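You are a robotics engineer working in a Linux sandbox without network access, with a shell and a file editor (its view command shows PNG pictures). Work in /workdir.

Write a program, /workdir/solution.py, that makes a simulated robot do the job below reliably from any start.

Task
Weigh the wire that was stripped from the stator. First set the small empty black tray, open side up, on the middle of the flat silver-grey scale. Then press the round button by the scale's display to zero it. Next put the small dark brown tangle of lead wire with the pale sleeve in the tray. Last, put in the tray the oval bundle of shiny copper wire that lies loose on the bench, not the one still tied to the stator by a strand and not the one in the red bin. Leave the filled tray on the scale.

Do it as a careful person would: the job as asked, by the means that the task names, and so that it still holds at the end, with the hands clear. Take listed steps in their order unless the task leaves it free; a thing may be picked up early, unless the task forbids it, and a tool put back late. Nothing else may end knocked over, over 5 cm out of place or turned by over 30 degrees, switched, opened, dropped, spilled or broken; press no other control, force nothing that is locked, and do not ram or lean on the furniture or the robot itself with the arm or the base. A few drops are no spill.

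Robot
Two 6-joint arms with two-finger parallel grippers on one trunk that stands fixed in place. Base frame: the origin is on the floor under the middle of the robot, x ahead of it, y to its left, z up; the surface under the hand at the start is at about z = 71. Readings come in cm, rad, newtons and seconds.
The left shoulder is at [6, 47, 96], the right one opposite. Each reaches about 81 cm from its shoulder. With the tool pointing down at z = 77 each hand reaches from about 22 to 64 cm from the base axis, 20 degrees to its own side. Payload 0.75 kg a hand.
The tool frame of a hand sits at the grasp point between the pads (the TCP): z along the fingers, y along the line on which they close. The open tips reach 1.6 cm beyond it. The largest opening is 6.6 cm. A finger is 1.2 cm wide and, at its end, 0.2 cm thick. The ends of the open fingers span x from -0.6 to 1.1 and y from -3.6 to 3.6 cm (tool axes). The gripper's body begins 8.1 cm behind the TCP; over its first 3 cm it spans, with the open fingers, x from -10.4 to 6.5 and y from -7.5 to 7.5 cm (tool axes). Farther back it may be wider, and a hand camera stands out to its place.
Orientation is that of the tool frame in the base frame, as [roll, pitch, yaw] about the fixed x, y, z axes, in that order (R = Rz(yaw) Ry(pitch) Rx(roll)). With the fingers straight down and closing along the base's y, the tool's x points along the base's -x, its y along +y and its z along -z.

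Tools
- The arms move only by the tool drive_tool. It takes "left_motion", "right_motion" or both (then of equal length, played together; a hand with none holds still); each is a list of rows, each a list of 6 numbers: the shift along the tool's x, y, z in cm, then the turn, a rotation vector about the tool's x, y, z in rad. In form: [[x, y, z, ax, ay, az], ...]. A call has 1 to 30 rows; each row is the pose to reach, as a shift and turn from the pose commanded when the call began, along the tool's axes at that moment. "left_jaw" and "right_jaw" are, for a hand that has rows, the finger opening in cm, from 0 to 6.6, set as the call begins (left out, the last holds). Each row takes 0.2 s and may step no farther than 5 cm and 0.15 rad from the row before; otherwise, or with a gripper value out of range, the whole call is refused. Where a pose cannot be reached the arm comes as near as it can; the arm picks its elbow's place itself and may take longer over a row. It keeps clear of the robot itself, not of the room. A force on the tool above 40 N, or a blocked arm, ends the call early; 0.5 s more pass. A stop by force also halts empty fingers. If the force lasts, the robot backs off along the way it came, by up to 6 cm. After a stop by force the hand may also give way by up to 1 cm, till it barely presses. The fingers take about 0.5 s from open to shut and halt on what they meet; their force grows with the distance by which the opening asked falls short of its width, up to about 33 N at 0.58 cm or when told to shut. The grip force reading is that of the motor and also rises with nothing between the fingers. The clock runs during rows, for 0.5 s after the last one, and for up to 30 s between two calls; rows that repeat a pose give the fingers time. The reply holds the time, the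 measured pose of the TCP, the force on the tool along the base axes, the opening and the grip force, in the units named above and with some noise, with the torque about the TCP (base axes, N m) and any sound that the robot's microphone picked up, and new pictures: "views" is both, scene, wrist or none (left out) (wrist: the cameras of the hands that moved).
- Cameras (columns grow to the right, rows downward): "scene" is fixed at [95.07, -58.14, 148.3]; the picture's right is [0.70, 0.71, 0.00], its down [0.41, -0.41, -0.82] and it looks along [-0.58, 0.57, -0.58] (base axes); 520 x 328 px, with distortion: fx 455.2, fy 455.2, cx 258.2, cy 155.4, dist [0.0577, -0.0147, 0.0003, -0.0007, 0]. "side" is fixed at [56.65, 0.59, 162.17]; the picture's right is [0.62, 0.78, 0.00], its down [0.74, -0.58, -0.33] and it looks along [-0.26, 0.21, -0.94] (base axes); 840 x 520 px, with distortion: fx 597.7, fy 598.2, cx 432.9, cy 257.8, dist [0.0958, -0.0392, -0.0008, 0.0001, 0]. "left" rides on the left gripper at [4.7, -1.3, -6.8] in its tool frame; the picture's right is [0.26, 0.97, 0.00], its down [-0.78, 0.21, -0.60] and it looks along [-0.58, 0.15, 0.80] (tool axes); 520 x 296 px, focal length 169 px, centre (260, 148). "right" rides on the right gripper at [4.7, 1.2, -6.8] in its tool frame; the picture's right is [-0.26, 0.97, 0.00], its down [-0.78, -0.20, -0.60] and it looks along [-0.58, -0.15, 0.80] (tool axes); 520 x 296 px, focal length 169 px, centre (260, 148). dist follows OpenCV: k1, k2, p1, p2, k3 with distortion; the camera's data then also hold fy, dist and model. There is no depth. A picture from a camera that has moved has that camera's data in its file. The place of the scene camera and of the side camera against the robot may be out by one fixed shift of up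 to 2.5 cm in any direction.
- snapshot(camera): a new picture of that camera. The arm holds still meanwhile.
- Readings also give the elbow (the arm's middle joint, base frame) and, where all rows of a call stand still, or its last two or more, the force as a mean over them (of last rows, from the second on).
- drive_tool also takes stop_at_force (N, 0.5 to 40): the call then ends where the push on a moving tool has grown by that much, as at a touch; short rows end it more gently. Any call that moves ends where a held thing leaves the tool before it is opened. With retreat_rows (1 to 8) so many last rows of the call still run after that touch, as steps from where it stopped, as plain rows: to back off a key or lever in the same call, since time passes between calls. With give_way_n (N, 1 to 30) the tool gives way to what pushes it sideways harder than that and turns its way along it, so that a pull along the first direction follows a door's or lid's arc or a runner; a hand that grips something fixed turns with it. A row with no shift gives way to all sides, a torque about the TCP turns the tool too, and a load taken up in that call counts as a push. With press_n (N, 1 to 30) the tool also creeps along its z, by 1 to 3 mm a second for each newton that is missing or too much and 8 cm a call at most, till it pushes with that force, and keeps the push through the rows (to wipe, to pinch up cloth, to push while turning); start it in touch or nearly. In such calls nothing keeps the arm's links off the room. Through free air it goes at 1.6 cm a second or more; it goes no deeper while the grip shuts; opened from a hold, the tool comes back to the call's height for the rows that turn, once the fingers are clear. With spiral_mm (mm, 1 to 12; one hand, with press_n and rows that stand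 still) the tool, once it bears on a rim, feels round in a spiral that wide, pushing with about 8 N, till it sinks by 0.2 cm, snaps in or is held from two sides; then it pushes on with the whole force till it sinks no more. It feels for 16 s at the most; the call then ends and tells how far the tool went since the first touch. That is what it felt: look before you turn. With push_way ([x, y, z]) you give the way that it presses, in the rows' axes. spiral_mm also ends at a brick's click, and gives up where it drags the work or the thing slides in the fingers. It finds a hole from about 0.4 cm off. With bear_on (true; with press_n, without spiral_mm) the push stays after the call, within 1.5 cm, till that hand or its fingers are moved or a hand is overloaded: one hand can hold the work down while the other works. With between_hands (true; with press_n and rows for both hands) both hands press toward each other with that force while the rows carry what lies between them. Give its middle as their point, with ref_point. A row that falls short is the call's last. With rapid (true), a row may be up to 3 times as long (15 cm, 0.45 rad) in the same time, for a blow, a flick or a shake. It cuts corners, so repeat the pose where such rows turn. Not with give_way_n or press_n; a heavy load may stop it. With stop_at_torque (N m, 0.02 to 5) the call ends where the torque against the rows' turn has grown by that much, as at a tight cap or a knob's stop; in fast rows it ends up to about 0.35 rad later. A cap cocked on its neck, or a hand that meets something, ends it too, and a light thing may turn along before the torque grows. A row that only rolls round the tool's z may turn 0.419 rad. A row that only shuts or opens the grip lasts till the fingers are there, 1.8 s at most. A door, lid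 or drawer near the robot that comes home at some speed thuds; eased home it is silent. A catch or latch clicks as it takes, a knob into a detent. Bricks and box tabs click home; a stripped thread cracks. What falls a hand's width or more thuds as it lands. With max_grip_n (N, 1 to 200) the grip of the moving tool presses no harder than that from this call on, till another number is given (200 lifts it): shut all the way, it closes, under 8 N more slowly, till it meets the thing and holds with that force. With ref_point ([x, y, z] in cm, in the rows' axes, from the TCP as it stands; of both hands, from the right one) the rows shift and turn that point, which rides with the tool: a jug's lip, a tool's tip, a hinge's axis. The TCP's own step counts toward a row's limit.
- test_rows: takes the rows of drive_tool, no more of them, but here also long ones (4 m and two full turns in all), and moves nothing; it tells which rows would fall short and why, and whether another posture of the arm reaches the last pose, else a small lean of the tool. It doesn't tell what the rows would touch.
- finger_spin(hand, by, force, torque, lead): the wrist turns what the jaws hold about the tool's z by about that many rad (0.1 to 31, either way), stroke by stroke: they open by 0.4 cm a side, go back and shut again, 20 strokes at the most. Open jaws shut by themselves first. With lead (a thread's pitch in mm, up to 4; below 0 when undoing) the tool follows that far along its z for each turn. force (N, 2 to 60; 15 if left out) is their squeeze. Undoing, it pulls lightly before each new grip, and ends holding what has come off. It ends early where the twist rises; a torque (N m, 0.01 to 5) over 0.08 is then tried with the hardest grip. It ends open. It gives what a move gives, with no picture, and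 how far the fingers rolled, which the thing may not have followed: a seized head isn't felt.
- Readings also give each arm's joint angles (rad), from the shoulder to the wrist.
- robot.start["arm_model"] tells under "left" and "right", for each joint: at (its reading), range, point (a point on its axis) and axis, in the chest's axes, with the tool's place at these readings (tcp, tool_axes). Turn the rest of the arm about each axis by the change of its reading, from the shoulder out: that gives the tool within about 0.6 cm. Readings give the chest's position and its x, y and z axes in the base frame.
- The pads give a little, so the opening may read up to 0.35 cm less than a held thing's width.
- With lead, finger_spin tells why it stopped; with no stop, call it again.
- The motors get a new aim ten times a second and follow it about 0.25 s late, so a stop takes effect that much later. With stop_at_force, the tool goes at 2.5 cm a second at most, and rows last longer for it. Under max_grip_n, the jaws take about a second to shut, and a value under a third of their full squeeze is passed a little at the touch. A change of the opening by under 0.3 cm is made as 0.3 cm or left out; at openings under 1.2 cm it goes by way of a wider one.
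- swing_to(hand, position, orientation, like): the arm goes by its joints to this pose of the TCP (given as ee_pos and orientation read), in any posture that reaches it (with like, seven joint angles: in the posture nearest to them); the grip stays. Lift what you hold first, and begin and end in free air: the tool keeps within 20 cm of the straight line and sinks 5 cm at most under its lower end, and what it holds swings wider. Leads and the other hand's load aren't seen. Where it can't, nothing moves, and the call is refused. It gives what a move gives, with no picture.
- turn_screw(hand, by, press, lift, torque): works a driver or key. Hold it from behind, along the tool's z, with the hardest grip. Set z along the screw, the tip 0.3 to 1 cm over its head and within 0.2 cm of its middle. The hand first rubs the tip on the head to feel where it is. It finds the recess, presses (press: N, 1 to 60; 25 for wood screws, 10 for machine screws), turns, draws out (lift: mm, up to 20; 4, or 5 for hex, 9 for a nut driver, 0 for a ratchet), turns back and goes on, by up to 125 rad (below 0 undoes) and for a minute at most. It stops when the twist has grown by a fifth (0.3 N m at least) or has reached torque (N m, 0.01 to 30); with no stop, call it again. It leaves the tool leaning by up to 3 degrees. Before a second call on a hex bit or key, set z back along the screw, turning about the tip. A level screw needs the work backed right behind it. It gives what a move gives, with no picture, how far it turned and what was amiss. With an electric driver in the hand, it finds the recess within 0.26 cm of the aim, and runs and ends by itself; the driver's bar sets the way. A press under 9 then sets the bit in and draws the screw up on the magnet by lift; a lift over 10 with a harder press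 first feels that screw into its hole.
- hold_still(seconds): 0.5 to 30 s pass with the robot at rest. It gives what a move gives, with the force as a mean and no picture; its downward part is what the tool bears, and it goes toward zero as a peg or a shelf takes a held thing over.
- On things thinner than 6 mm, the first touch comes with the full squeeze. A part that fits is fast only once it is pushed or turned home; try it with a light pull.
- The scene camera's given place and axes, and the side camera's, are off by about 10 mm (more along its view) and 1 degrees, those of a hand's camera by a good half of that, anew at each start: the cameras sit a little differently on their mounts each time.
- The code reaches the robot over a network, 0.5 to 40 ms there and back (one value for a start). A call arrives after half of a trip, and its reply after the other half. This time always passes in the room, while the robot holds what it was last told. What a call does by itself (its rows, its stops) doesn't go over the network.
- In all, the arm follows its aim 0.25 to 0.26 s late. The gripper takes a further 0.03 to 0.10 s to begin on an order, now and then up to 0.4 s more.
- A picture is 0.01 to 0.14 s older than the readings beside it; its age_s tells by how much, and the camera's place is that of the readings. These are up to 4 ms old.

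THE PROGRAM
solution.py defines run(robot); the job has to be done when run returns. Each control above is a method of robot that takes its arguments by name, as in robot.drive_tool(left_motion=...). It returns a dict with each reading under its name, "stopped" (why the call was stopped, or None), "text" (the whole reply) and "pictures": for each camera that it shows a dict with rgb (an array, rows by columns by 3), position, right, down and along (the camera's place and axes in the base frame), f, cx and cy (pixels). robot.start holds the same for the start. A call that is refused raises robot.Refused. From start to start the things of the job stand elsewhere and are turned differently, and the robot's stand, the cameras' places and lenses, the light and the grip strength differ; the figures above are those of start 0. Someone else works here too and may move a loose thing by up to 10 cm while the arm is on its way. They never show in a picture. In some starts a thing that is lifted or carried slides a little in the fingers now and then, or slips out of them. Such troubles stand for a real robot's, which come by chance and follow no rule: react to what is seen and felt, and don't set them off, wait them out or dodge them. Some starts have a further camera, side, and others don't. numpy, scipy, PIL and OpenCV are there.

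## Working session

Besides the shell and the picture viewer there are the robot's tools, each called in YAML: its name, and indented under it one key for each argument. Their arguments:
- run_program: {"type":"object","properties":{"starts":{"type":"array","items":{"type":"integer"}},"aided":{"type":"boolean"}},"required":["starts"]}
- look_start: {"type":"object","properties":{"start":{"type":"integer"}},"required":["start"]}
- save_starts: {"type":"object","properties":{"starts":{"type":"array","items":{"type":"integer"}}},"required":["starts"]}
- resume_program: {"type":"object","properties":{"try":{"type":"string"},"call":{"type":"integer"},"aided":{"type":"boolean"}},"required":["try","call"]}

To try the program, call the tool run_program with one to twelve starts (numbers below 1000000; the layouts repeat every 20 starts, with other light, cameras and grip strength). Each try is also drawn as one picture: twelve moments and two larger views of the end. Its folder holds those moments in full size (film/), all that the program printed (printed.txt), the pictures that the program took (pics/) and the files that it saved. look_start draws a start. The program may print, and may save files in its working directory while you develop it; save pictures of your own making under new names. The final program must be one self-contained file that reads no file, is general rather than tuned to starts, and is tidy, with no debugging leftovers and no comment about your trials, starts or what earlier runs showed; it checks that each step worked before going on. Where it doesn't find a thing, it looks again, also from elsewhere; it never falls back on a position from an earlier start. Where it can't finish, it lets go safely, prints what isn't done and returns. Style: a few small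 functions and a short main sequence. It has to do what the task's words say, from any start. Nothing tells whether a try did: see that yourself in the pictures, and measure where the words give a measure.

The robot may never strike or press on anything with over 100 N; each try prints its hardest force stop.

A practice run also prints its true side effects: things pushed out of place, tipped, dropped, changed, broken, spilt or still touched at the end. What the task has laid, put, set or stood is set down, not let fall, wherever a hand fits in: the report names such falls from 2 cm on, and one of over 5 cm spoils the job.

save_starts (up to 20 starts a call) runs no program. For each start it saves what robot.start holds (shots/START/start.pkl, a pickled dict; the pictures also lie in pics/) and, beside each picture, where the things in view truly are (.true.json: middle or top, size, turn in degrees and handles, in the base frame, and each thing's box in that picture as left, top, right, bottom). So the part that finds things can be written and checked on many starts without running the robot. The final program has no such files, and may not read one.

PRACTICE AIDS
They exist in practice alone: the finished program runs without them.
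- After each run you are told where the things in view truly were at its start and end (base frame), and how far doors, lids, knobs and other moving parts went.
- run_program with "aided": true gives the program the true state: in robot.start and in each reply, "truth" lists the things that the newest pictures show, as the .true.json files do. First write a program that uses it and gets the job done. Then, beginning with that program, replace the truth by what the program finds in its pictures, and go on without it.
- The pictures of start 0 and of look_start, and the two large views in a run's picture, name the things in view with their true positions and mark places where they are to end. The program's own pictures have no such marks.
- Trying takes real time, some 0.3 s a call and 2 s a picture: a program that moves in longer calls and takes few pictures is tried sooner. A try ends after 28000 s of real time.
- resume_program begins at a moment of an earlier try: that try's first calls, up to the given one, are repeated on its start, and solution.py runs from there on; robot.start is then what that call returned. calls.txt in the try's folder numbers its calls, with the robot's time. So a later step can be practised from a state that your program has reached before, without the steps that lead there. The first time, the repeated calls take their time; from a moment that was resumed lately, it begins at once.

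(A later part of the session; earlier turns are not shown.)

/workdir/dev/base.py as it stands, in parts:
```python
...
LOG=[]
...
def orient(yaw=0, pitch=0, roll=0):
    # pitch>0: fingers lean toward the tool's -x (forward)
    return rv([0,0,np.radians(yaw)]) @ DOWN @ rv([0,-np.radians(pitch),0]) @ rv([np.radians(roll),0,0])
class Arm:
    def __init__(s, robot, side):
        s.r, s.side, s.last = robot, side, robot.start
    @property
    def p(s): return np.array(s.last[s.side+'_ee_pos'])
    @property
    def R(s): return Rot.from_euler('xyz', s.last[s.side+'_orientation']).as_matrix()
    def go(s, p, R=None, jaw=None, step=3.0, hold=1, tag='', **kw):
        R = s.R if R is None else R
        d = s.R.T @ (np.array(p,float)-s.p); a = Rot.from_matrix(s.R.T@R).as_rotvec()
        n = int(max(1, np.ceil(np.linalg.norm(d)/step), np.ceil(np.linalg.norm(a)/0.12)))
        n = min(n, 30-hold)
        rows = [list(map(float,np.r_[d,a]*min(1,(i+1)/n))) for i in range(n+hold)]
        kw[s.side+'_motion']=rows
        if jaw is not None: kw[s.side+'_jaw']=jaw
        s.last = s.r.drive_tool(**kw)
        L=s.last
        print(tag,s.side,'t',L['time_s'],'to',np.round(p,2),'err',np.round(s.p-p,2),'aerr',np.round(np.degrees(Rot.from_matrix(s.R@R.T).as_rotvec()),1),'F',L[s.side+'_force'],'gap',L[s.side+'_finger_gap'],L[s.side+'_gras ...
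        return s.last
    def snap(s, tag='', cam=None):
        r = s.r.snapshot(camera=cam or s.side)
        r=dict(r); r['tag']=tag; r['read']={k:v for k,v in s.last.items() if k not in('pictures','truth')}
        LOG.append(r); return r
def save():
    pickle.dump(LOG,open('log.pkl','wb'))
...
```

View /workdir/dev/v1.png

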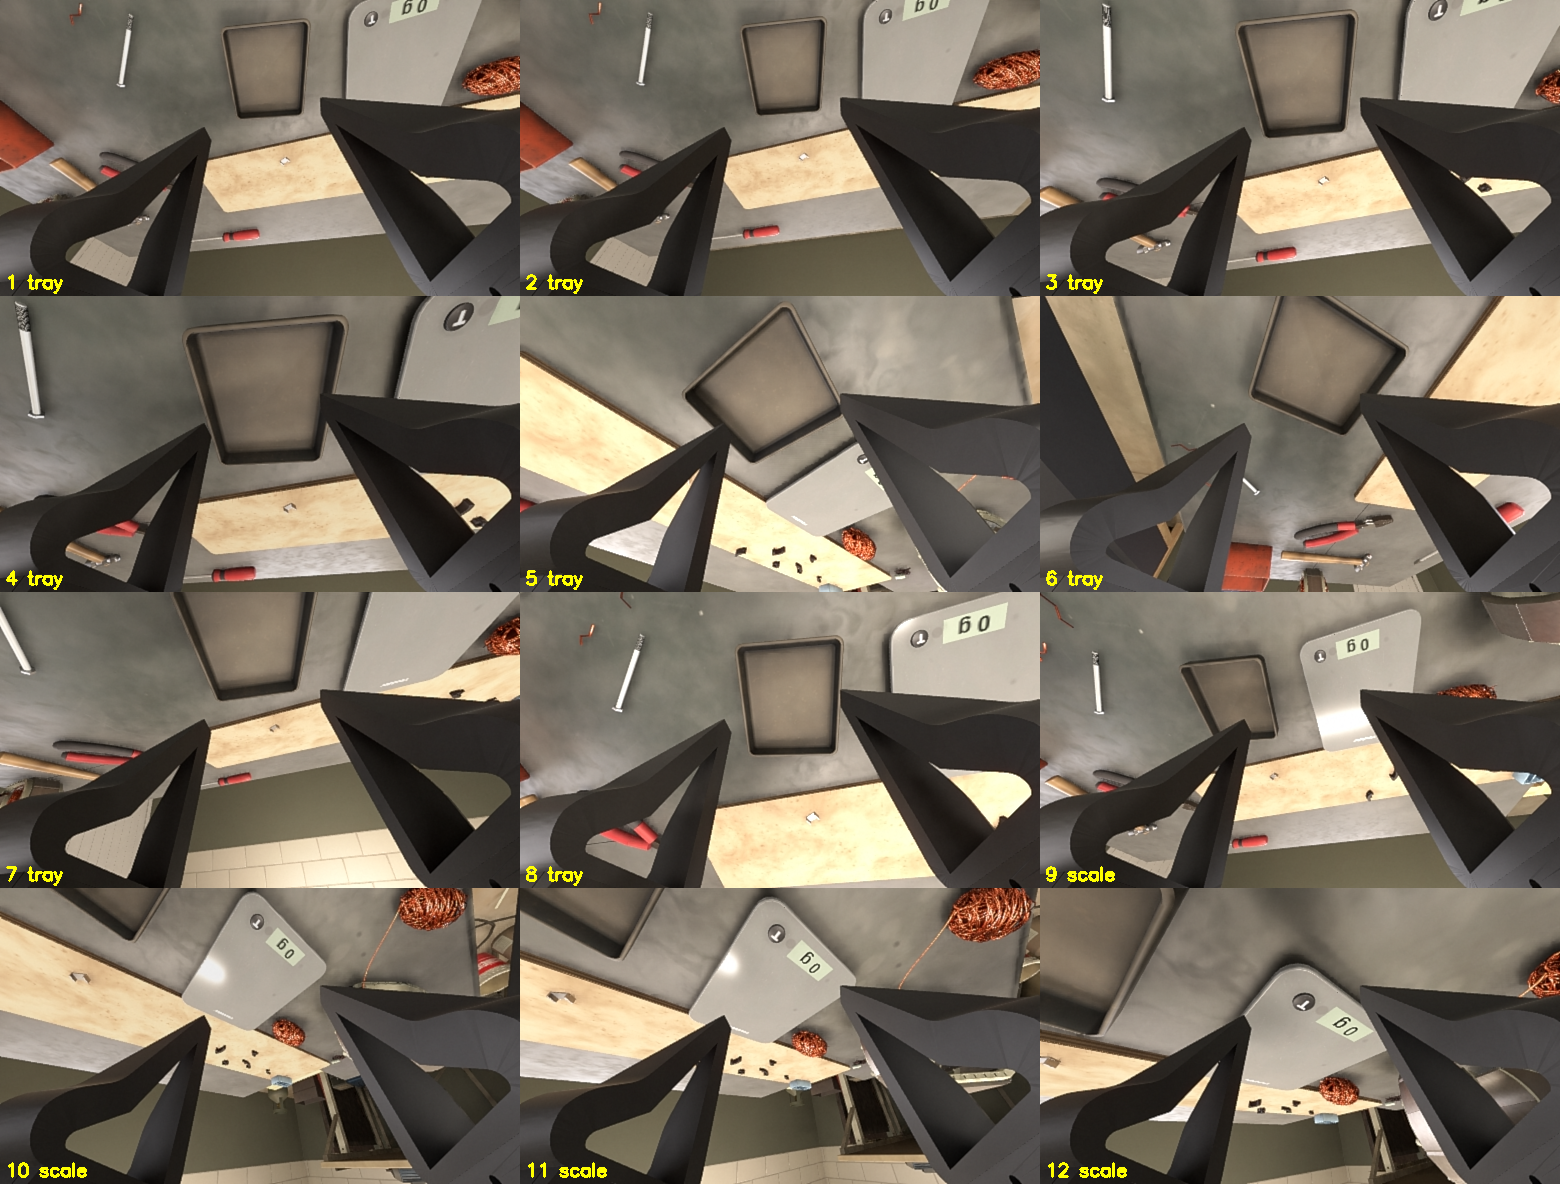

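View /workdir/dev/v.png

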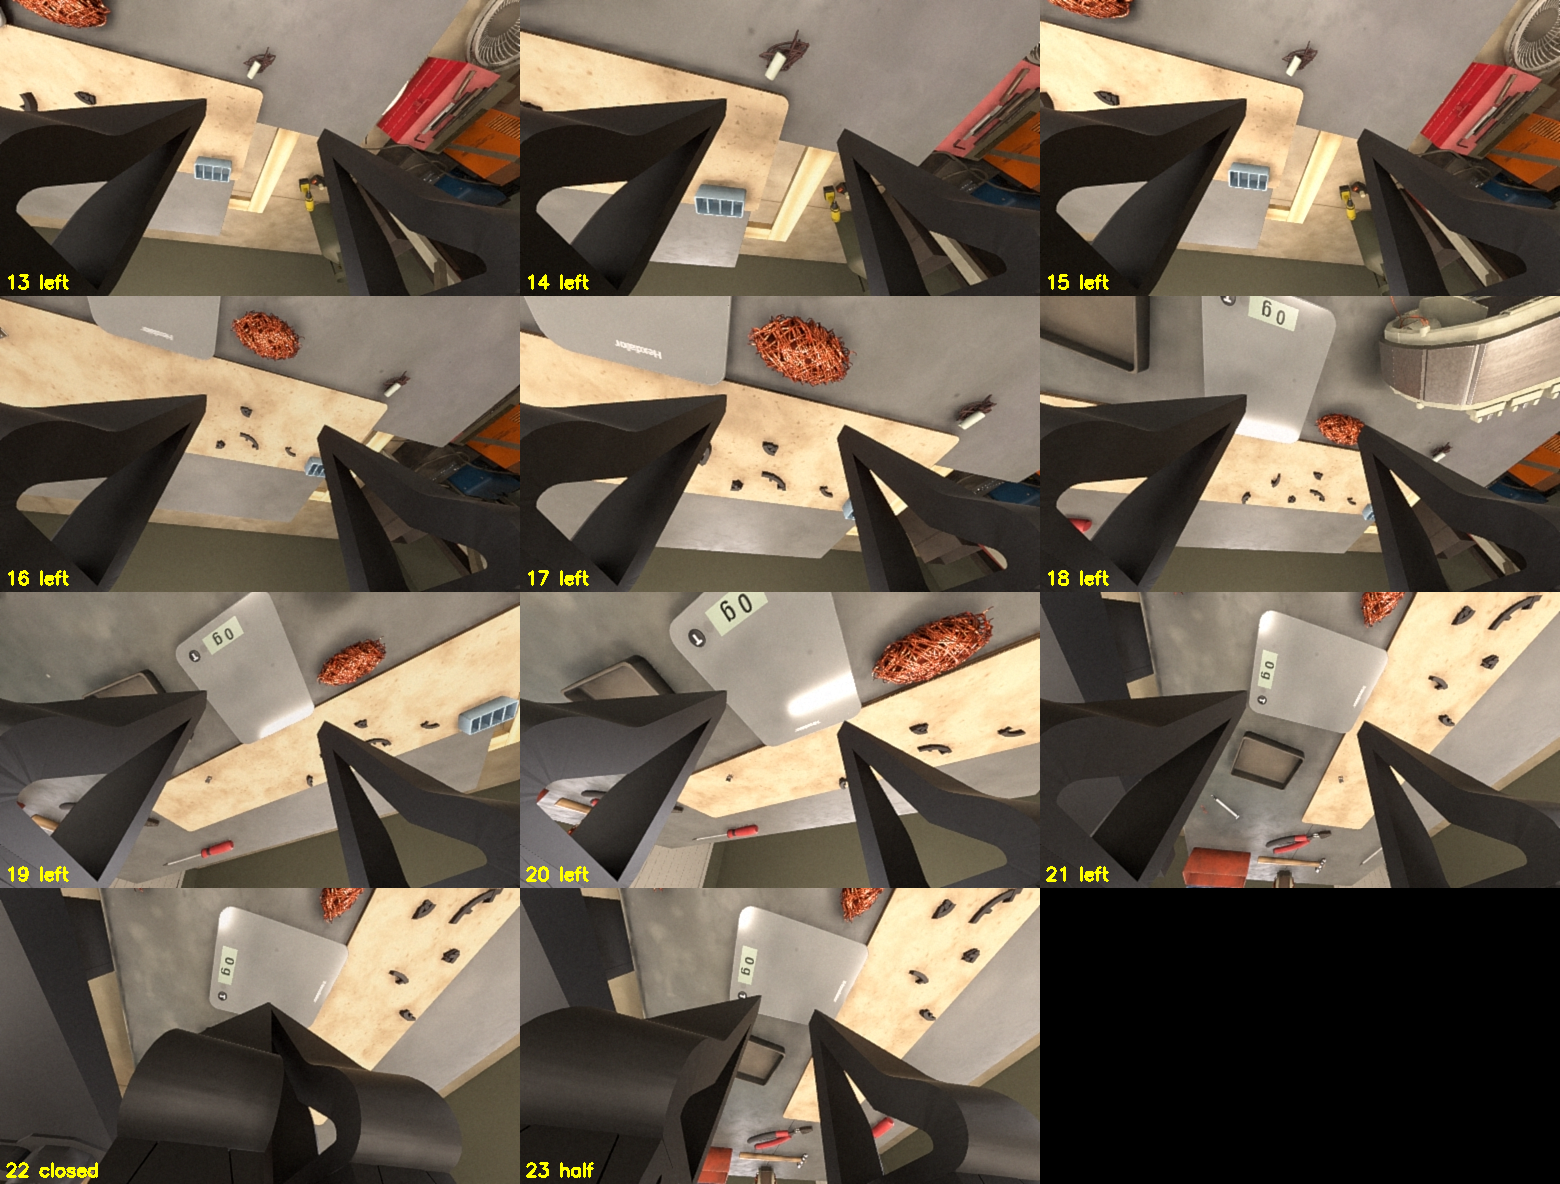

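```bash
cd /workdir; cat > dev/geo.py <<'E'
import numpy as np, cv2, pickle, json, glob
from scipy.spatial.transform import Rotation as Rot
from scipy.optimize import least_squares
from scipy import ndimage as ndi
def rv(v): return Rot.from_rotvec(v).as_matrix()
def proj(p,X):
    X=np.asarray(X,float)
    c=(X-p['position'])@np.array([p['right'],p['down'],p['along']]).T
    x,y=c[...,0]/c[...,2],c[...,1]/c[...,2]
    if p.get('dist') is not None:
        k1,k2,p1,p2,k3=p['dist']; r=x*x+y*y; g=1+k1*r+k2*r*r+k3*r**3
        x,y=x*g+2*p1*x*y+p2*(r+2*x*x),y*g+p1*(r+2*y*y)+2*p2*x*y
    return np.stack([p['cx']+p['f']*x,p['cy']+p.get('fy',p['f'])*y],-1)
def moved(p,d,pivot=None):
    R=rv(d[3:]); q=dict(p)
    pivot=p['position'] if pivot is None else pivot
    q['position']=pivot+R@(p['position']-pivot)+d[:3]
    for k in('right','down','along'): q[k]=R@p[k]
    return q
def rect(p,c,z,half=15,res=0.05,yaw=0):
    a=np.arange(-half,half,res); U,V=np.meshgrid(-a,-a)  # rows: -x ; cols: -y
    co,si=np.cos(yaw),np.sin(yaw)
    X=np.stack([c[0]+co*V-si*U,c[1]+si*V+co*U,0*U+z],-1)
    uv=proj(p,X).astype(np.float32)
    return cv2.remap(p['rgb'],uv[...,0],uv[...,1],cv2.INTER_CUBIC)
def rrect(a,b,r,step=0.5):
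    P=[];N=[]
    for k,(sx,sy) in enumerate([(1,1),(-1,1),(-1,-1),(1,-1)]):
        for t in np.linspace(0,np.pi/2,5)+k*np.pi/2:
            n=np.array([np.cos(t),np.sin(t)]); P.append([sx*(a-r),sy*(b-r)]+r*n); N.append(n)
    for s in(1,-1):
        for t in np.arange(-(b-r)+step/2,b-r,step): P.append([s*a,t]);N.append([s,0])
        for t in np.arange(-(a-r)+step/2,a-r,step): P.append([t,s*b]);N.append([0,s])
    return np.array(P,float),np.array(N,float)
def truth(i):
    T={}
    for f in glob.glob(f'shots/{i}/pics/*.true.json'):
        for t in json.load(open(f))['things']: T[t['name']]=t
    return T
E
cat > dev/a1.py <<'E'
import sys; sys.path.insert(0,'dev')
from geo import *
L=pickle.load(open('runs/002_start1/log.pkl','rb'))
ims=[]
for i,c,z in [(9,(46,8),72.8),(11,(46,8),72.8),(19,(46,8),72.8),(21,(46,8),72.8),(3,(41.1,-13.6),74),(4,(41.1,-13.6),74)]:
    p=list(L[i]['pictures'].values())[0]
    im=rect(p,c,z,13,0.05).copy()
    if z<73: P,_=rrect(11,8.5,2)
    else:
        P,_=rrect(7.5,6.5,1); t=np.radians(169); P=P@np.array([[np.cos(t),np.sin(t)],[-np.sin(t),np.cos(t)]])
    for x,y in P: cv2.circle(im,(int((13-y)/0.05),int((13-x)/0.05)),1,(255,0,0),-1)
    ims.append(im)
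cv2.imwrite('dev/v.png',np.vstack([np.hstack(ims[:3]),np.hstack(ims[3:])])[:,:,::-1])
E
python3 dev/a1.py
```

```text
(no output)
```

View /workdir/dev/v.png

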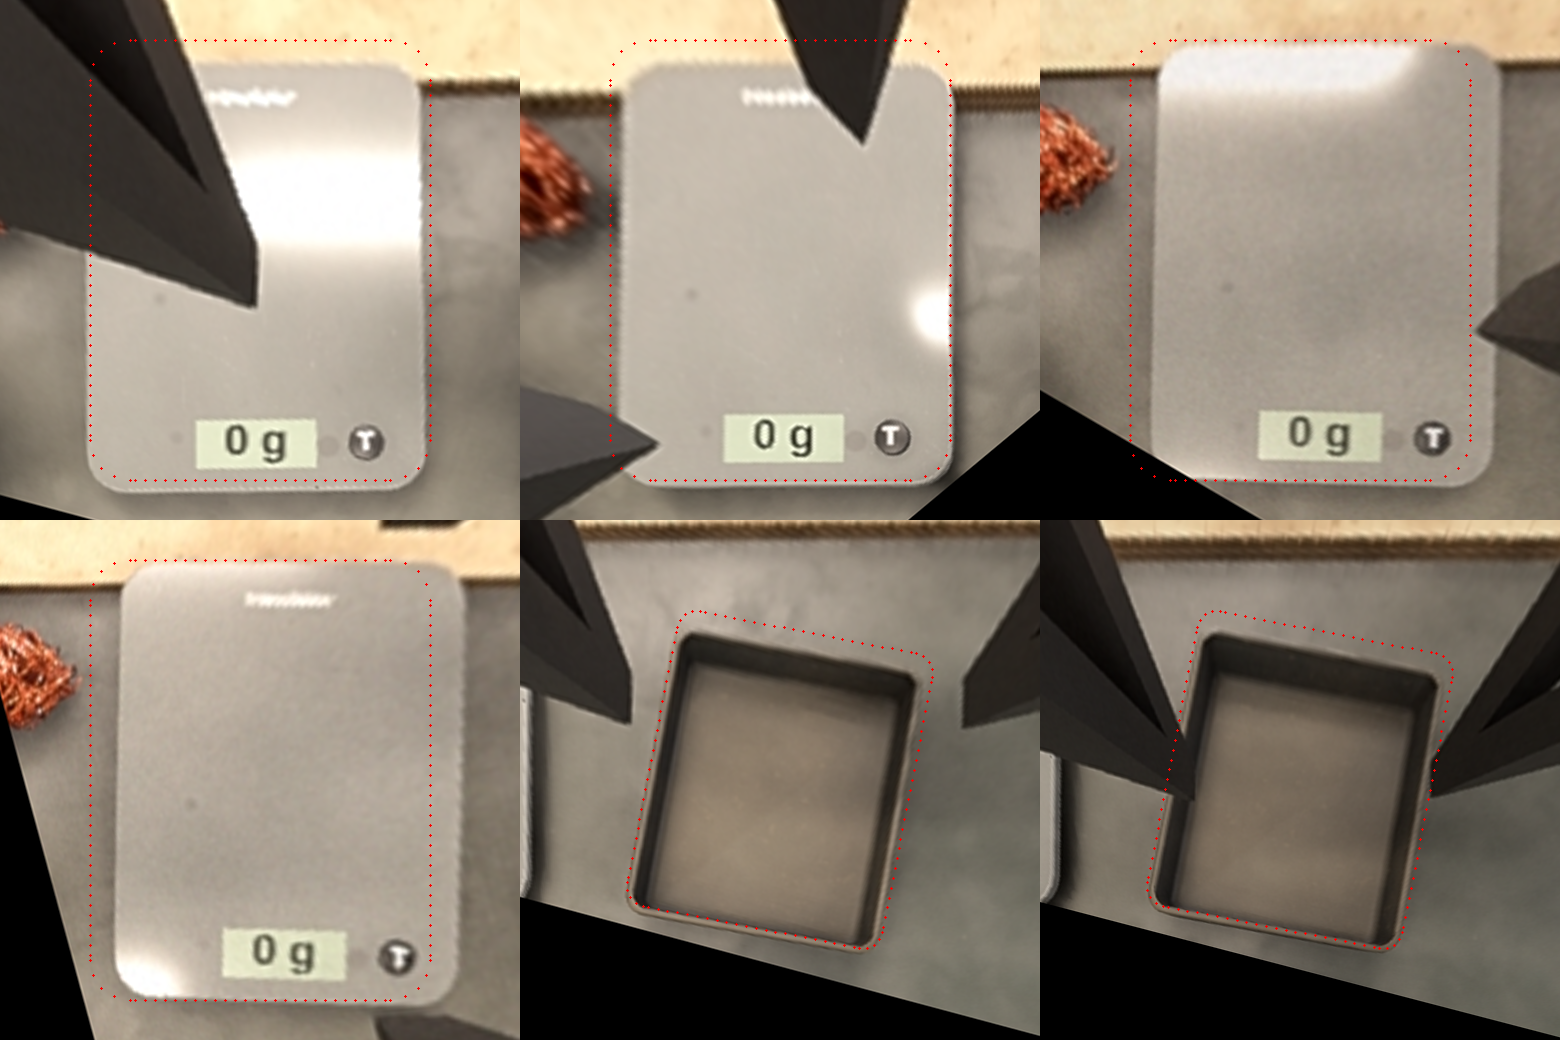

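```bash
cd /workdir; python3 - <<'E'
s=open('dev/base.py').read()
s=s.replace("        L=s.last\n","        L=s.last\n        LOG.append(dict({k:v for k,v in L.items() if k not in('pictures','truth')},tag='move',side=s.side,rows=rows,pictures={}))\n")
s=s.replace("        print(tag,s.side","        if s.verbose: print(tag,s.side").replace("class Arm:","class Arm:\n    verbose=True")
open('dev/base.py','w').write(s)
E
cat > dev/e2.py <<'E'
def run(robot):
    Arm.verbose=False
    rng=np.random.default_rng(int(robot.start['left_ee_pos'][0]*100))
    L,R=Arm(robot,'left'),Arm(robot,'right')
    LOG.append(dict(robot.start,tag='start'))
    L.go([35,50,104],orient())
    for k in range(9):
        p=np.array([rng.uniform(30,45),rng.uniform(-25,-5),rng.uniform(84,95)]); o=orient(rng.uniform(-40,90),rng.uniform(-10,25))
        R.go(p,o)
        for s in (3,1,0.3,1):
            R.go(R.p+rng.normal(size=3)*s*0.6,rv(rng.normal(size=3)*0.02*s)@R.R,hold=int(rng.integers(0,4)))
    R.go([30,-25,100],orient())
    for k in range(9):
        p=np.array([rng.uniform(38,50),rng.uniform(10,45),rng.uniform(96,100)]); o=orient(rng.uniform(-90,40),rng.uniform(-10,25))
        L.go(p,o)
        for s in (3,1,0.3,1):
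            L.go(L.p+rng.normal(size=3)*s*0.6,rv(rng.normal(size=3)*0.02*s)@L.R,hold=int(rng.integers(0,4)))
    print(L.last['text'])
    save()
E
cat dev/base.py dev/e2.py > solution.py
```

```text
(no output)
```

run_program:
  starts: [1,2,25]

```text
start 1: the program ran to its end; ended at 120 s after 92 calls; force stops 0; side effects: none; picture: runs/003_start1/film.png
truly, at the start (base frame, cm): small tray middle [41.1, -13.6, 72.5], turned 169.0 degrees; scrap scale pan top [47.8, 8.0, 72.8], turned -90.0 degrees; scrap scale tare button middle [37.4, 2.5, 72.9], slid to -0.0 (shut 0.0, open 0.2); lead wire tangle middle [51.9, 50.2, 72.2], turned -46.0 degrees; finished copper bundle middle [51.0, 24.1, 73.3], turned -91.0 degrees; terminal winding frame middle [36.6, 33.1, 79.2], turned -53.0 degrees; nearly stripped stator middle [33.3, 30.6, 79.1], turned -53.0 degrees; plain winding frame middle [30.0, 28.1, 79.1], turned -53.0 degrees; copper wire middle [35.7, 24.3, 77.1]; scrap scale middle [46.0, 8.0, 71.9], turned -90.0 degrees; copper wire ball middle [22.1, 18.7, 72.8], turned -62.0 degrees; spring clip middle [61.3, -14.2, 72.6], turned -60.0 degrees; broken plastic piece middle [64.4, 23.8, 72.8], turned -80.0 degrees; copper lead snip middle [22.1, -31.8, 71.2], turned 0.0 degrees; long bolt middle [31.6, -36.2, 71.4], turned 132.0 degrees; plywood board middle [67.6, 7.3, 71.6], turned -89.0 degrees
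truly, at the end (base frame, cm): small tray middle [41.1, -13.6, 72.5], turned 169.0 degrees; scrap scale pan top [47.8, 8.0, 72.8], turned -90.0 degrees; scrap scale tare button middle [37.4, 2.5, 72.9], slid to -0.0 (shut 0.0, open 0.2); lead wire tangle middle [51.9, 50.2, 72.2], turned -46.0 degrees; finished copper bundle middle [51.0, 24.1, 73.3], turned -91.0 degrees; terminal winding frame middle [36.6, 33.1, 79.2], turned -53.0 degrees; nearly stripped stator middle [33.3, 30.6, 79.1], turned -53.0 degrees; plain winding frame middle [30.0, 28.1, 79.1], turned -53.0 degrees; copper wire middle [35.7, 24.3, 77.1]; copper lead snip middle [22.1, -31.8, 71.2], turned 0.0 degrees; long bolt middle [31.6, -36.2, 71.4], turned 132.0 degrees; copper wire ball middle [22.1, 18.7, 72.8], turned -62.0 degrees; copper lead snip middle [25.1, -39.9, 71.2], turned -70.0 degrees; scrap scale middle [46.0, 8.0, 71.9], turned -90.0 degrees; broken plastic piece middle [64.4, 23.8, 72.8], turned -80.0 degrees; broken plastic piece middle [67.6, 14.6, 72.8], turned 50.0 degrees
truly, parts that move: scrap scale tare button slides from 0 (shut) to 2 (open) mm: -0 at the start, -0 to -0 on the way, -0 at the end; pliers handle turns from 0 (shut) to 32 (open) degrees: 0 at the start, 0 to 0 on the way, 0 at the end
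time_s: 120.4
left_ee_pos: [37.75, 25.82, 99.03]
left_orientation: [3.035, 0.459, -2.963]
left_force: [-2.5, 4.5, -4.5]
left_torque: [-0.26, -0.13, -0.13]
left_finger_gap: 6.6
left_grasp_force: 0.1
left_joint angles: [0.813, -0.01, 0.0, 1.894, -0.489, 1.14, 1.197]
left_elbow: [9.89, 42.89, 126.12]
right_ee_pos: [29.79, -25.12, 100.61]
right_orientation: [3.128, 0.017, 3.126]
right_force: [0.4, 2.4, -0.4]
right_torque: [0.03, 0.01, -0.02]
right_finger_gap: 6.6
right_grasp_force: 0.0
right_joint angles: [0.745, -0.115, 0.0, 1.883, -0.002, 1.351, 0.759]
right_elbow: [7.8, -45.3, 126.5]
left joints allow a turn about the tool's z of: [4.189, -1.745]
chest position: [0.01, 0.0, 95.98]
chest axes: [[1.0, 0.0, 0.0], [0.0, 1.0, 0.0], [0.0, 0.0, 1.0]]

start 2: the program ran to its end; ended at 128 s after 92 calls; force stops 0; side effects: none; picture: runs/003_start2/film.png
truly, at the start (base frame, cm): small tray middle [37.5, -20.6, 72.5], turned -167.0 degrees; scrap scale pan top [42.8, 3.0, 72.8], turned -90.0 degrees; scrap scale tare button middle [32.4, -2.5, 72.9], slid to -0.0 (shut 0.0, open 0.2); lead wire tangle middle [44.9, 41.4, 72.2], turned 34.0 degrees; finished copper bundle middle [42.6, 22.7, 73.3], turned 100.0 degrees; terminal winding frame middle [31.6, 28.1, 79.2], turned -53.0 degrees; nearly stripped stator middle [28.3, 25.6, 79.1], turned -53.0 degrees; plain winding frame middle [25.0, 23.1, 79.1], turned -53.0 degrees; copper wire middle [30.7, 19.4, 77.1]; scrap scale middle [41.0, 3.0, 71.9], turned -90.0 degrees; spring clip middle [56.3, -19.2, 72.6], turned -60.0 degrees; broken plastic piece middle [59.4, 18.8, 72.8], turned -80.0 degrees; copper wire ball middle [17.1, 13.7, 72.8], turned -62.0 degrees; plywood board middle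 [62.6, 2.3, 71.6], turned -89.0 degrees; long bolt middle [26.6, -41.2, 71.4], turned 132.0 degrees; broken plastic piece middle [62.6, 9.6, 72.8], turned 50.0 degrees
truly, at the end (base frame, cm): small tray middle [37.5, -20.6, 72.5], turned -167.0 degrees; scrap scale pan top [42.8, 3.0, 72.8], turned -90.0 degrees; scrap scale tare button middle [32.4, -2.5, 72.9], slid to -0.0 (shut 0.0, open 0.2); lead wire tangle middle [44.9, 41.4, 72.2], turned 34.0 degrees; finished copper bundle middle [42.6, 22.7, 73.3], turned 100.0 degrees; broken plastic piece middle [59.4, 18.8, 72.8], turned -80.0 degrees; terminal winding frame middle [31.6, 28.1, 79.2], turned -53.0 degrees; broken plastic piece middle [66.4, 21.1, 72.7], turned 110.0 degrees; copper wire middle [30.7, 19.4, 77.1]; broken plastic piece middle [62.6, 9.6, 72.8], turned 50.0 degrees; nearly stripped stator middle [28.3, 25.6, 79.1], turned -53.0 degrees; broken plastic piece middle [67.2, 31.6, 72.6], turned -70.0 degrees; broken plastic piece middle [68.9, 15.0, 72.9], turned -10.0 degrees; plain winding frame middle [25.0, 23.1, 79.1], turned -53.0 degrees; long bolt middle [26.6, -41.2, 71.4], turned 132.0 degrees; copper lead snip middle [17.1, -36.8, 71.2], turned 0.0 degrees
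truly, parts that move: scrap scale tare button slides from 0 (shut) to 2 (open) mm: -0 at the start, -0 to -0 on the way, -0 at the end; pliers handle turns from 0 (shut) to 32 (open) degrees: 0 at the start, 0 to 0 on the way, 0 at the end
time_s: 127.6
left_ee_pos: [51.86, 21.82, 99.68]
left_orientation: [-3.054, 0.175, 1.75]
left_force: [27.4, -13.3, 5.7]
left_mean force: [26.45, -12.89, 6.4]
left_torque: [0.27, 0.21, -0.06]
left_finger_gap: 6.59
left_grasp_force: 0.0
left_joint angles: [0.429, 0.593, 0.0, 0.922, 0.192, 1.599, -0.962]
left_elbow: [25.7, 37.99, 117.61]
right_ee_pos: [29.69, -25.15, 100.52]
right_orientation: [3.123, 0.014, 3.131]
right_force: [1.2, 3.0, -0.6]
right_mean force: [2.05, 1.74, -0.54]
right_torque: [0.01, -0.02, -0.03]
right_finger_gap: 6.59
right_grasp_force: 0.0
right_joint angles: [0.742, -0.119, 0.0, 1.89, 0.005, 1.347, 0.75]
right_elbow: [7.8, -45.4, 126.5]
left joints allow a turn about the tool's z of: [2.094, -4.014]
chest position: [-0.01, 0.0, 96.01]
chest axes: [[1.0, 0.0, 0.0], [0.0, 1.0, 0.0], [0.0, 0.0, 1.0]]

start 25: the program ran to its end; ended at 130 s after 92 calls; force stops 0; side effects: none; picture: runs/003_start25/film.png
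truly, at the start (base frame, cm): small tray middle [44.3, -21.0, 72.5], turned 19.0 degrees; scrap scale pan top [47.8, 8.0, 72.8], turned -90.0 degrees; scrap scale tare button middle [37.4, 2.5, 72.9], slid to -0.0 (shut 0.0, open 0.2); lead wire tangle middle [51.3, 37.7, 72.2], turned 74.0 degrees; finished copper bundle middle [49.2, 24.1, 73.3], turned 96.0 degrees; copper wire middle [35.7, 24.3, 77.1]; plain winding frame middle [30.0, 28.1, 79.1], turned -53.0 degrees; nearly stripped stator middle [33.3, 30.6, 79.1], turned -53.0 degrees; terminal winding frame middle [36.6, 33.1, 79.2], turned -53.0 degrees; scrap scale middle [46.0, 8.0, 71.9], turned -90.0 degrees; copper wire ball middle [22.1, 18.7, 72.8], turned -62.0 degrees; broken plastic piece middle [64.4, 23.8, 72.8], turned -80.0 degrees; broken plastic piece middle [67.6, 14.6, 72.8], turned 50.0 degrees; plywood board middle [67.6, 7.3, 71.6], turned -89.0 degrees; copper lead snip middle [22.1, -31.8, 71.2], turned 0.0 degrees; broken plastic piece middle [71.4, 26.1, 72.7], turned 110.0 degrees
truly, at the end (base frame, cm): small tray middle [44.3, -21.0, 72.5], turned 19.0 degrees; scrap scale pan top [47.8, 8.0, 72.8], turned -90.0 degrees; scrap scale tare button middle [37.4, 2.5, 72.9], slid to -0.0 (shut 0.0, open 0.2); lead wire tangle middle [51.3, 37.7, 72.2], turned 74.0 degrees; finished copper bundle middle [49.2, 24.1, 73.3], turned 96.0 degrees; terminal winding frame middle [36.6, 33.1, 79.2], turned -53.0 degrees; nearly stripped stator middle [33.3, 30.6, 79.1], turned -53.0 degrees; plain winding frame middle [30.0, 28.1, 79.1], turned -53.0 degrees; copper wire middle [35.7, 24.3, 77.1]; copper lead snip middle [22.1, -31.8, 71.2], turned 0.0 degrees; long bolt middle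 [31.6, -36.2, 71.4], turned 132.0 degrees; broken plastic piece middle [64.4, 23.8, 72.8], turned -80.0 degrees; broken plastic piece middle [72.2, 36.6, 72.6], turned -70.0 degrees; copper lead snip middle [25.1, -39.9, 71.2], turned -70.0 degrees; connector housing middle [74.5, 46.0, 73.5], turned -86.0 degrees; broken plastic piece middle [71.4, 26.1, 72.7], turned 110.0 degrees
truly, parts that move: scrap scale tare button slides from 0 (shut) to 2 (open) mm: -0 at the start, -0 to -0 on the way, -0 at the end; pliers handle turns from 0 (shut) to 32 (open) degrees: 0 at the start, 0 to 0 on the way, 0 at the end
time_s: 129.6
left_ee_pos: [47.47, 40.21, 93.98]
left_orientation: [-3.101, 0.0, 3.083]
left_force: [16.9, -3.2, -1.0]
left_mean force: [15.66, -3.29, -0.62]
left_torque: [-0.09, -0.03, 0.02]
left_finger_gap: 6.6
left_grasp_force: 0.0
left_joint angles: [0.143, 0.262, 0.0, 1.63, 0.042, 1.246, 0.07]
left_elbow: [19.41, 45.1, 123.39]
right_ee_pos: [30.17, -24.89, 100.33]
right_orientation: [3.13, 0.009, 3.14]
right_force: [1.5, 1.9, -0.5]
right_mean force: [1.08, 1.11, -0.52]
right_torque: [-0.04, -0.02, 0.04]
right_finger_gap: 6.6
right_grasp_force: 0.1
right_joint angles: [0.738, -0.094, 0.0, 1.871, 0.003, 1.351, 0.74]
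right_elbow: [8.3, -44.9, 126.4]
left joints allow a turn about the tool's z of: [2.967, -2.967]
chest position: [0.0, 0.01, 96.0]
chest axes: [[1.0, 0.0, 0.0], [0.0, 1.0, 0.0], [0.0, 0.0, 1.0]]
```

```bash
cd /workdir; cat > dev/kin.py <<'E'
import numpy as np
from scipy.spatial.transform import Rotation as Rot
class Kin:
    def __init__(s,start,side):
        m=start['arm_model'][side]; k=[0,1,3,4,5,6]; s.k=k
        s.at=np.array(m['at'])[k]; s.range=np.array(m['range'])[k]
        s.point=np.array(m['point'])[k]+start['chest position']; s.axis=np.array(m['axis'])[k]; s.axis/=np.linalg.norm(s.axis,axis=1)[:,None]
        s.tcp=np.array(m['tcp'])+start['chest position']; s.R0=Rot.from_matrix(np.array(m['tool_axes']).T).as_matrix()
    def fk(s,q):
        R=np.eye(3);t=np.zeros(3);A=[];P=[]
        for a,p,d in zip(s.axis,s.point,q-s.at):
            A.append(R@a);P.append(R@p+t)
            Q=Rot.from_rotvec(a*d).as_matrix(); t=t+R@(p-Q@p); R=R@Q
        tcp=R@s.tcp+t; A=np.array(A)
        return tcp,R@s.R0,np.vstack([np.cross(A,tcp-np.array(P)).T,A.T])
    def ik(s,p,R,q):
        q=np.array(q,float)
        for _ in range(50):
            a,B,J=s.fk(q); e=np.r_[p-a,Rot.from_matrix(R@B.T).as_rotvec()]
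            if np.abs(e).max()<1e-6: break
            dq=np.linalg.solve(J,e); q+=dq/max(1,np.abs(dq).max()/0.3)
        return q
E
cat > dev/a2.py <<'E'
import sys; sys.path.insert(0,'dev')
from kin import *; import pickle
np.set_printoptions(precision=2,suppress=True,linewidth=200)
import PIL.Image, PIL.ImageDraw
D=[]
for run in sys.argv[1:]:
    L=pickle.load(open(run+'/log.pkl','rb')); S=L[0]
    for side in('right','left'):
        K=Kin(S,side); p=np.array(S[side+'_ee_pos']); R=Rot.from_euler('xyz',S[side+'_orientation']).as_matrix(); q0=np.array(S[side+'_joint angles'])[K.k]
        print('fk chk',K.fk(q0)[0]-p)
        rows=[]
        for r in L[1:]:
            if r['tag']!='move' or r['side']!=side: continue
            d=np.array(r['rows'][-1]); p=p+R@d[:3]; R=R@Rot.from_rotvec(d[3:]).as_matrix()
            q=np.array(r[side+'_joint angles'])[K.k]
            qc=K.ik(p,R,q); a,B,J=K.fk(q)
            tau=J.T@np.r_[np.array(r[side+'_force'])/100,r[side+'_torque']]
            rows.append(np.r_[q-q0,qc-q,tau,a-r[side+'_ee_pos']]); q0=q
        rows=np.array(rows); D.append(rows)
        if run==sys.argv[1] and side=='right':
            for x in rows[:30]: print(np.degrees(x[:6]),np.degrees(x[6:12]),x[12:18],x[18:])
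        print(run,side,'K',[round(np.polyfit(rows[:,6+j],rows[:,12+j],1)[0],1) for j in range(6)],'res',np.array([np.std(rows[:,12+j]-np.polyval(np.polyfit(rows[:,6+j],rows[:,12+j],1),rows[:,6+j])) for j in range(6)]))
        for j in range(6):
            a=np.degrees(rows[rows[:,j]>0.01,6+j]); b=np.degrees(rows[rows[:,j]<-0.01,6+j])
            print('  j',j,'+ %.2f sd %.2f  - %.2f sd %.2f'%(a.mean(),a.std(),b.mean(),b.std()),end=';')
        print()
E
python3 dev/a2.py runs/003_start1 runs/003_start2 runs/003_start25
```

```text
fk chk [ 0.03 -0.    0.01]
[-18.56 -34.66  66.23   6.47 -53.11 -71.1 ] [-0.37 -1.21  0.35 -0.08  0.49 -0.2 ] [ 0.26 -0.27 -5.03  0.18 -2.63 -0.06] [ 0.05  0.02 -0.02]
[ -4.93  -3.84  -1.49   5.33   6.42 -12.15] [-0.11 -1.1  -0.09 -0.34 -0.17 -0.13] [ 0.89  3.39  3.19 -0.03  0.45 -0.05] [ 0.01 -0.03 -0.01]
[-0.57 -1.78  0.   -1.2   1.26  0.69] [ 0.3  -1.05  0.25 -1.26  0.37  1.27] [-0.5   0.94 -2.81  0.04 -2.4   0.02] [-0.02 -0.   -0.02]
[ 0.29 -0.29  0.   -0.8   0.4   1.2 ] [ 0.5  -0.75  0.04 -1.24  0.31  1.2 ] [-0.53  1.21 -1.56 -0.13 -1.76 -0.03] [-0.02  0.03 -0.05]
[ 0.8  -1.83  2.35 -0.92 -1.49  3.21] [ 0.69 -0.75  0.31 -1.35 -0.31  1.59] [-0.85 -0.4  -5.03  0.02 -2.7   0.01] [-0.03  0.04 -0.05]
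[ 24.01  31.23 -35.29 -15.87  20.23  77.98] [ 0.13  0.92 -0.53  0.13  0.18  0.48] [-0.62  1.8   6.03  0.06  3.52 -0.02] [-0.01  0.03  0.01]
[-0.52  0.11 -1.89  0.29  2.29 -0.52] [-0.27 -0.57 -0.56  0.22  0.46 -0.42] [0.05 2.68 3.52 0.18 1.23 0.01] [ 0.04 -0.02 -0.06]
[-0.29  0.   -1.89  0.29  3.09  1.43] [-0.33  0.53 -1.05  0.14  0.77 -0.02] [-0.06  2.68  5.83  0.28  3.02 -0.03] [-0.07  0.03 -0.08]
[-0.11  0.   -1.6   0.34  1.6  -0.34] [-0.2   0.57 -0.48  0.09  0.34 -0.3 ] [-0.    2.15  5.94  0.23  3.38  0.02] [-0.    0.02 -0.06]
[-0.92 -0.4   2.98 -0.23 -1.89 -0.97] [-0.36 -1.31  0.43  0.03 -0.22 -0.8 ] [ 0.47 -1.01 -6.19  0.03 -4.03  0.09] [ 0.03 -0.01  0.  ]
[  0.8    2.98  -4.87   9.11   6.47 -15.81] [ 0.15  0.94 -0.57  0.21  0.17 -0.31] [-0.49  2.13  5.75 -0.38  3.35  0.04] [ 0.02 -0.01  0.  ]
[-0.52  4.58 -6.42  1.89  4.18 -3.21] [-0.12  1.13 -1.05  0.19  0.87 -0.09] [0.87 2.2  6.2  0.02 3.82 0.03] [0.03 0.05 0.05]
[-1.09  0.11 -0.69  0.4   2.23 -1.49] [-0.19  0.53 -0.77  0.16  0.44 -0.13] [ 0.36  3.11  6.18 -0.25  3.32  0.04] [-0.   -0.02 -0.03]
[-0.17  0.92 -1.72 -0.57  0.86  0.  ] [-0.08  0.71 -0.48 -0.18  0.34  0.14] [0.87 2.41 6.67 0.18 4.2  0.03] [ 0.03  0.03 -0.08]
[-0.11  0.17 -0.29  0.97  0.63 -0.69] [ 0.03  0.63 -0.37  0.17  0.1   0.09] [ 0.55  2.26  6.6  -0.2   4.22  0.03] [ 0.01 -0.04 -0.03]
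[  3.9   -2.58  14.73 -22.98 -26.99  30.02] [ 0.1  -1.11  0.17 -0.24 -0.03  0.21] [ 0.68 -0.23 -5.67 -0.37 -3.91  0.  ] [-0.01  0.01 -0.01]
[-1.6  -2.69  0.46  4.07 -4.3   3.27] [ 0.05 -1.31  0.45 -0.07 -0.26  0.62] [ 1.61 -0.68 -6.17 -0.17 -4.09 -0.11] [ 0.06  0.01 -0.03]
[ 1.03 -2.23  2.81 -1.89  0.06  4.3 ] [ 0.18 -1.33  0.61 -0.19  0.11  0.21] [ 0.29  0.11 -5.34 -0.33 -4.1   0.03] [0.03 0.02 0.07]
[ 0.   -0.17  0.4   0.17  0.11  0.  ] [-0.05 -1.48  0.67  0.06  0.01 -0.01] [ 0.92 -0.03 -5.5  -0.38 -4.11 -0.07] [ 0.02 -0.03 -0.01]
[ 0.86  0.   -2.29 -1.26  1.72 -0.4 ] [ 0.14  0.62 -0.27 -0.   -0.03 -0.46] [-0.94  2.18  6.22  0.56  3.49  0.09] [ 0.02 -0.01 -0.03]
[-18.91  12.32  -6.88  18.39   9.17  -3.61] [-0.06  0.88 -0.67 -0.33  0.45  0.18] [ 0.44  1.87  5.9  -0.05  3.71 -0.01] [ 0.04 -0.02 -0.06]
[-3.95 -5.5  11.46  6.07 -8.37 -5.56] [-0.14 -1.53  0.76 -0.45 -0.39 -0.12] [ 0.17 -0.14 -5.63  0.27 -3.72 -0.04] [-0.01  0.05  0.02]
[-0.74 -2.01  1.95  0.   -0.4  -2.81] [-0.04 -1.5   0.5  -0.74 -0.43  0.14] [ 0.1  -0.72 -5.6   0.46 -3.4   0.03] [-0.01 -0.06 -0.07]
[-0.4  -0.23  0.29  0.   -0.23 -0.92] [-0.24 -1.35  0.37 -0.38 -0.16 -0.21] [ 0.23 -0.17 -5.51  0.52 -3.54  0.09] [-0.01 -0.01 -0.01]
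[-0.06 -1.49  1.78  2.81 -0.8  -2.52] [ 0.1  -1.52  0.72 -0.34 -0.43  0.26] [-1.12 -0.27 -5.51 -0.09 -3.49 -0.04] [-0.01  0.06 -0.03]
[ 10.77  29.68 -66.46  -4.07  43.2   -0.29] [ 0.36  0.03  0.67 -0.21 -0.11  0.07] [0.75 3.41 5.78 0.16 5.89 0.01] [ 0.01 -0.02 -0.  ]
[ 0.    4.24 -7.85  0.17  4.3   0.11] [-0.17  1.71  0.    2.84  2.5   0.6 ] [ 0.1   1.08  2.5  -0.09  3.35  0.04] [ 0.04 -0.   -0.05]
[ 0.8   0.97 -0.57  1.43 -0.4   0.52] [-0.1   1.57  0.    2.71  2.31  0.35] [-0.22 -2.22 -1.87 -0.04 -1.29  0.04] [ 0.   -0.01  0.01]
[ 0.   -3.67  9.91  0.29 -5.39 -1.32] [-0.32 -0.23  0.    2.41  2.43  0.22] [ 0.18  3.81  2.66 -0.16  0.9   0.01] [-0.    0.04 -0.04]
[  0.     3.15 -11.     0.11   5.73   1.38] [-0.24  1.63  0.    3.21  2.64  1.01] [ 0.3   0.01  1.47 -0.01  2.61 -0.  ] [-0.04  0.04  0.05]
runs/003_start1 right K [np.float64(-10.6), np.float64(-4.8), np.float64(7.0), np.float64(1.6), np.float64(-8.2), np.float64(-0.9)] res [0.59 1.6  5.09 0.24 3.34 0.04]
  j 0 + 0.17 sd 0.28  - -0.28 sd 0.40;  j 1 + 2.32 sd 3.81  - 1.79 sd 4.16;  j 2 + -6.56 sd 7.50  - -3.11 sd 5.99;  j 3 + 1.11 sd 1.68  - 2.04 sd 2.65;  j 4 + 2.99 sd 4.56  - 4.83 sd 4.86;  j 5 + 0.33 sd 1.84  - -0.34 sd 1.24;
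fk chk [ 0.04 -0.02  0.  ]
runs/003_start1 left K [np.float64(-98.9), np.float64(32.9), np.float64(-281.7), np.float64(-10.2), np.float64(47.6), np.float64(-1.7)] res [0.41 1.48 3.65 0.22 2.77 0.04]
  j 0 + 0.16 sd 0.14  - -0.17 sd 0.17;  j 1 + 0.41 sd 0.32  - -1.17 sd 0.66;  j 2 + 0.38 sd 0.27  - -0.26 sd 0.54;  j 3 + 0.09 sd 0.37  - -0.19 sd 0.23;  j 4 + -0.06 sd 0.27  - -0.32 sd 0.28;  j 5 + 0.12 sd 0.18  - -0.12 sd 0.26;
fk chk [ 0.   -0.01 -0.01]
runs/003_start2 right K [np.float64(-53.6), np.float64(45.9), np.float64(-588.3), np.float64(1.0), np.float64(209.1), np.float64(-1.2)] res [0.58 1.67 3.11 0.25 3.71 0.04]
  j 0 + 0.13 sd 0.08  - -0.10 sd 0.10;  j 1 + 0.82 sd 0.14  - -1.39 sd 0.25;  j 2 + 0.27 sd 0.25  - -0.57 sd 0.24;  j 3 + 0.23 sd 0.17  - -0.18 sd 0.19;  j 4 + 0.29 sd 0.19  - -0.09 sd 0.22;  j 5 + 0.12 sd 0.19  - -0.20 sd 0.27;
fk chk [0.01 0.01 0.07]
runs/003_start2 left K [np.float64(3.4), np.float64(5.8), np.float64(-7.8), np.float64(0.2), np.float64(9.8), np.float64(-0.1)] res [0.61 1.59 4.8  0.21 3.43 0.04]
  j 0 + -1.03 sd 0.99  - -1.19 sd 1.08;  j 1 + 8.93 sd 4.91  - 5.53 sd 4.54;  j 2 + -9.76 sd 7.17  - -14.90 sd 10.47;  j 3 + 2.05 sd 1.38  - 2.48 sd 1.41;  j 4 + 8.24 sd 5.82  - 6.77 sd 3.66;  j 5 + -1.64 sd 1.90  - -1.94 sd 1.60;
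fk chk [-0.    0.01  0.03]
runs/003_start25 right K [np.float64(-45.0), np.float64(-19.1), np.float64(-410.0), np.float64(-0.7), np.float64(88.0), np.float64(-0.9)] res [0.47 1.51 2.15 0.18 2.21 0.05]
  j 0 + 0.13 sd 0.13  - -0.09 sd 0.08;  j 1 + 0.62 sd 0.11  - -1.26 sd 0.24;  j 2 + 0.38 sd 0.16  - -0.45 sd 0.19;  j 3 + -0.41 sd 0.27  - -0.59 sd 0.30;  j 4 + 0.29 sd 0.25  - -0.13 sd 0.17;  j 5 + 0.50 sd 0.34  - 0.11 sd 0.26;
fk chk [-0.07 -0.   -0.06]
runs/003_start25 left K [np.float64(2.8), np.float64(10.5), np.float64(-70.3), np.float64(-11.5), np.float64(79.2), np.float64(0.2)] res [0.57 1.08 4.02 0.19 2.67 0.03]
  j 0 + 1.16 sd 0.54  - 1.07 sd 0.37;  j 1 + 1.52 sd 0.94  - -1.03 sd 0.67;  j 2 + -0.76 sd 0.66  - -2.23 sd 1.73;  j 3 + -0.60 sd 0.23  - -0.79 sd 0.22;  j 4 + 1.14 sd 0.78  - 0.35 sd 0.54;  j 5 + 1.41 sd 0.80  - 1.29 sd 0.87;
```

```bash
cd /workdir; cat > dev/e3.py <<'E'
def run(robot):
    Arm.verbose=False
    T=truth(robot.start)
    sc=np.array(T['scrap scale']['centre'])
    L,R=Arm(robot,'left'),Arm(robot,'right')
    LOG.append(dict(robot.start,tag='start'))
    L.go([35,50,104],orient())
    for off,yaw,pitch in [((-10,-6,24),0,0),((-10,-6,14),0,0),((-10,-6,18),0,0),((-10,-8,22),50,10),((-10,-8,12),50,10),((-10,-8,16),50,10),((-6,-8,14),90,15),((-10,-6,14),-30,0),((-12,-10,14),20,15)]:
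        R.go(sc+off,orient(yaw,pitch)); R.go(sc+off,orient(yaw,pitch),hold=2); R.snap('scale')
    R.go([30,-25,100],orient())
    L.go([42,35,100],orient())
    for off,yaw,pitch in [((-4,5,25),-45,0),((-4,5,15),-45,0),((-4,5,19),-45,0),((-8,0,19),0,0),((-8,0,13),0,0),((-2,6,19),-90,0),((-2,6,13),-90,0),((-2,6,19),-130,0),((0,14,25),-90,0)]:
        L.go(sc+off,orient(yaw,pitch)); L.go(sc+off,orient(yaw,pitch),hold=2); L.snap('scale')
    save()
E
cat dev/base.py dev/e3.py > solution.py
```

```text
(no output)
```

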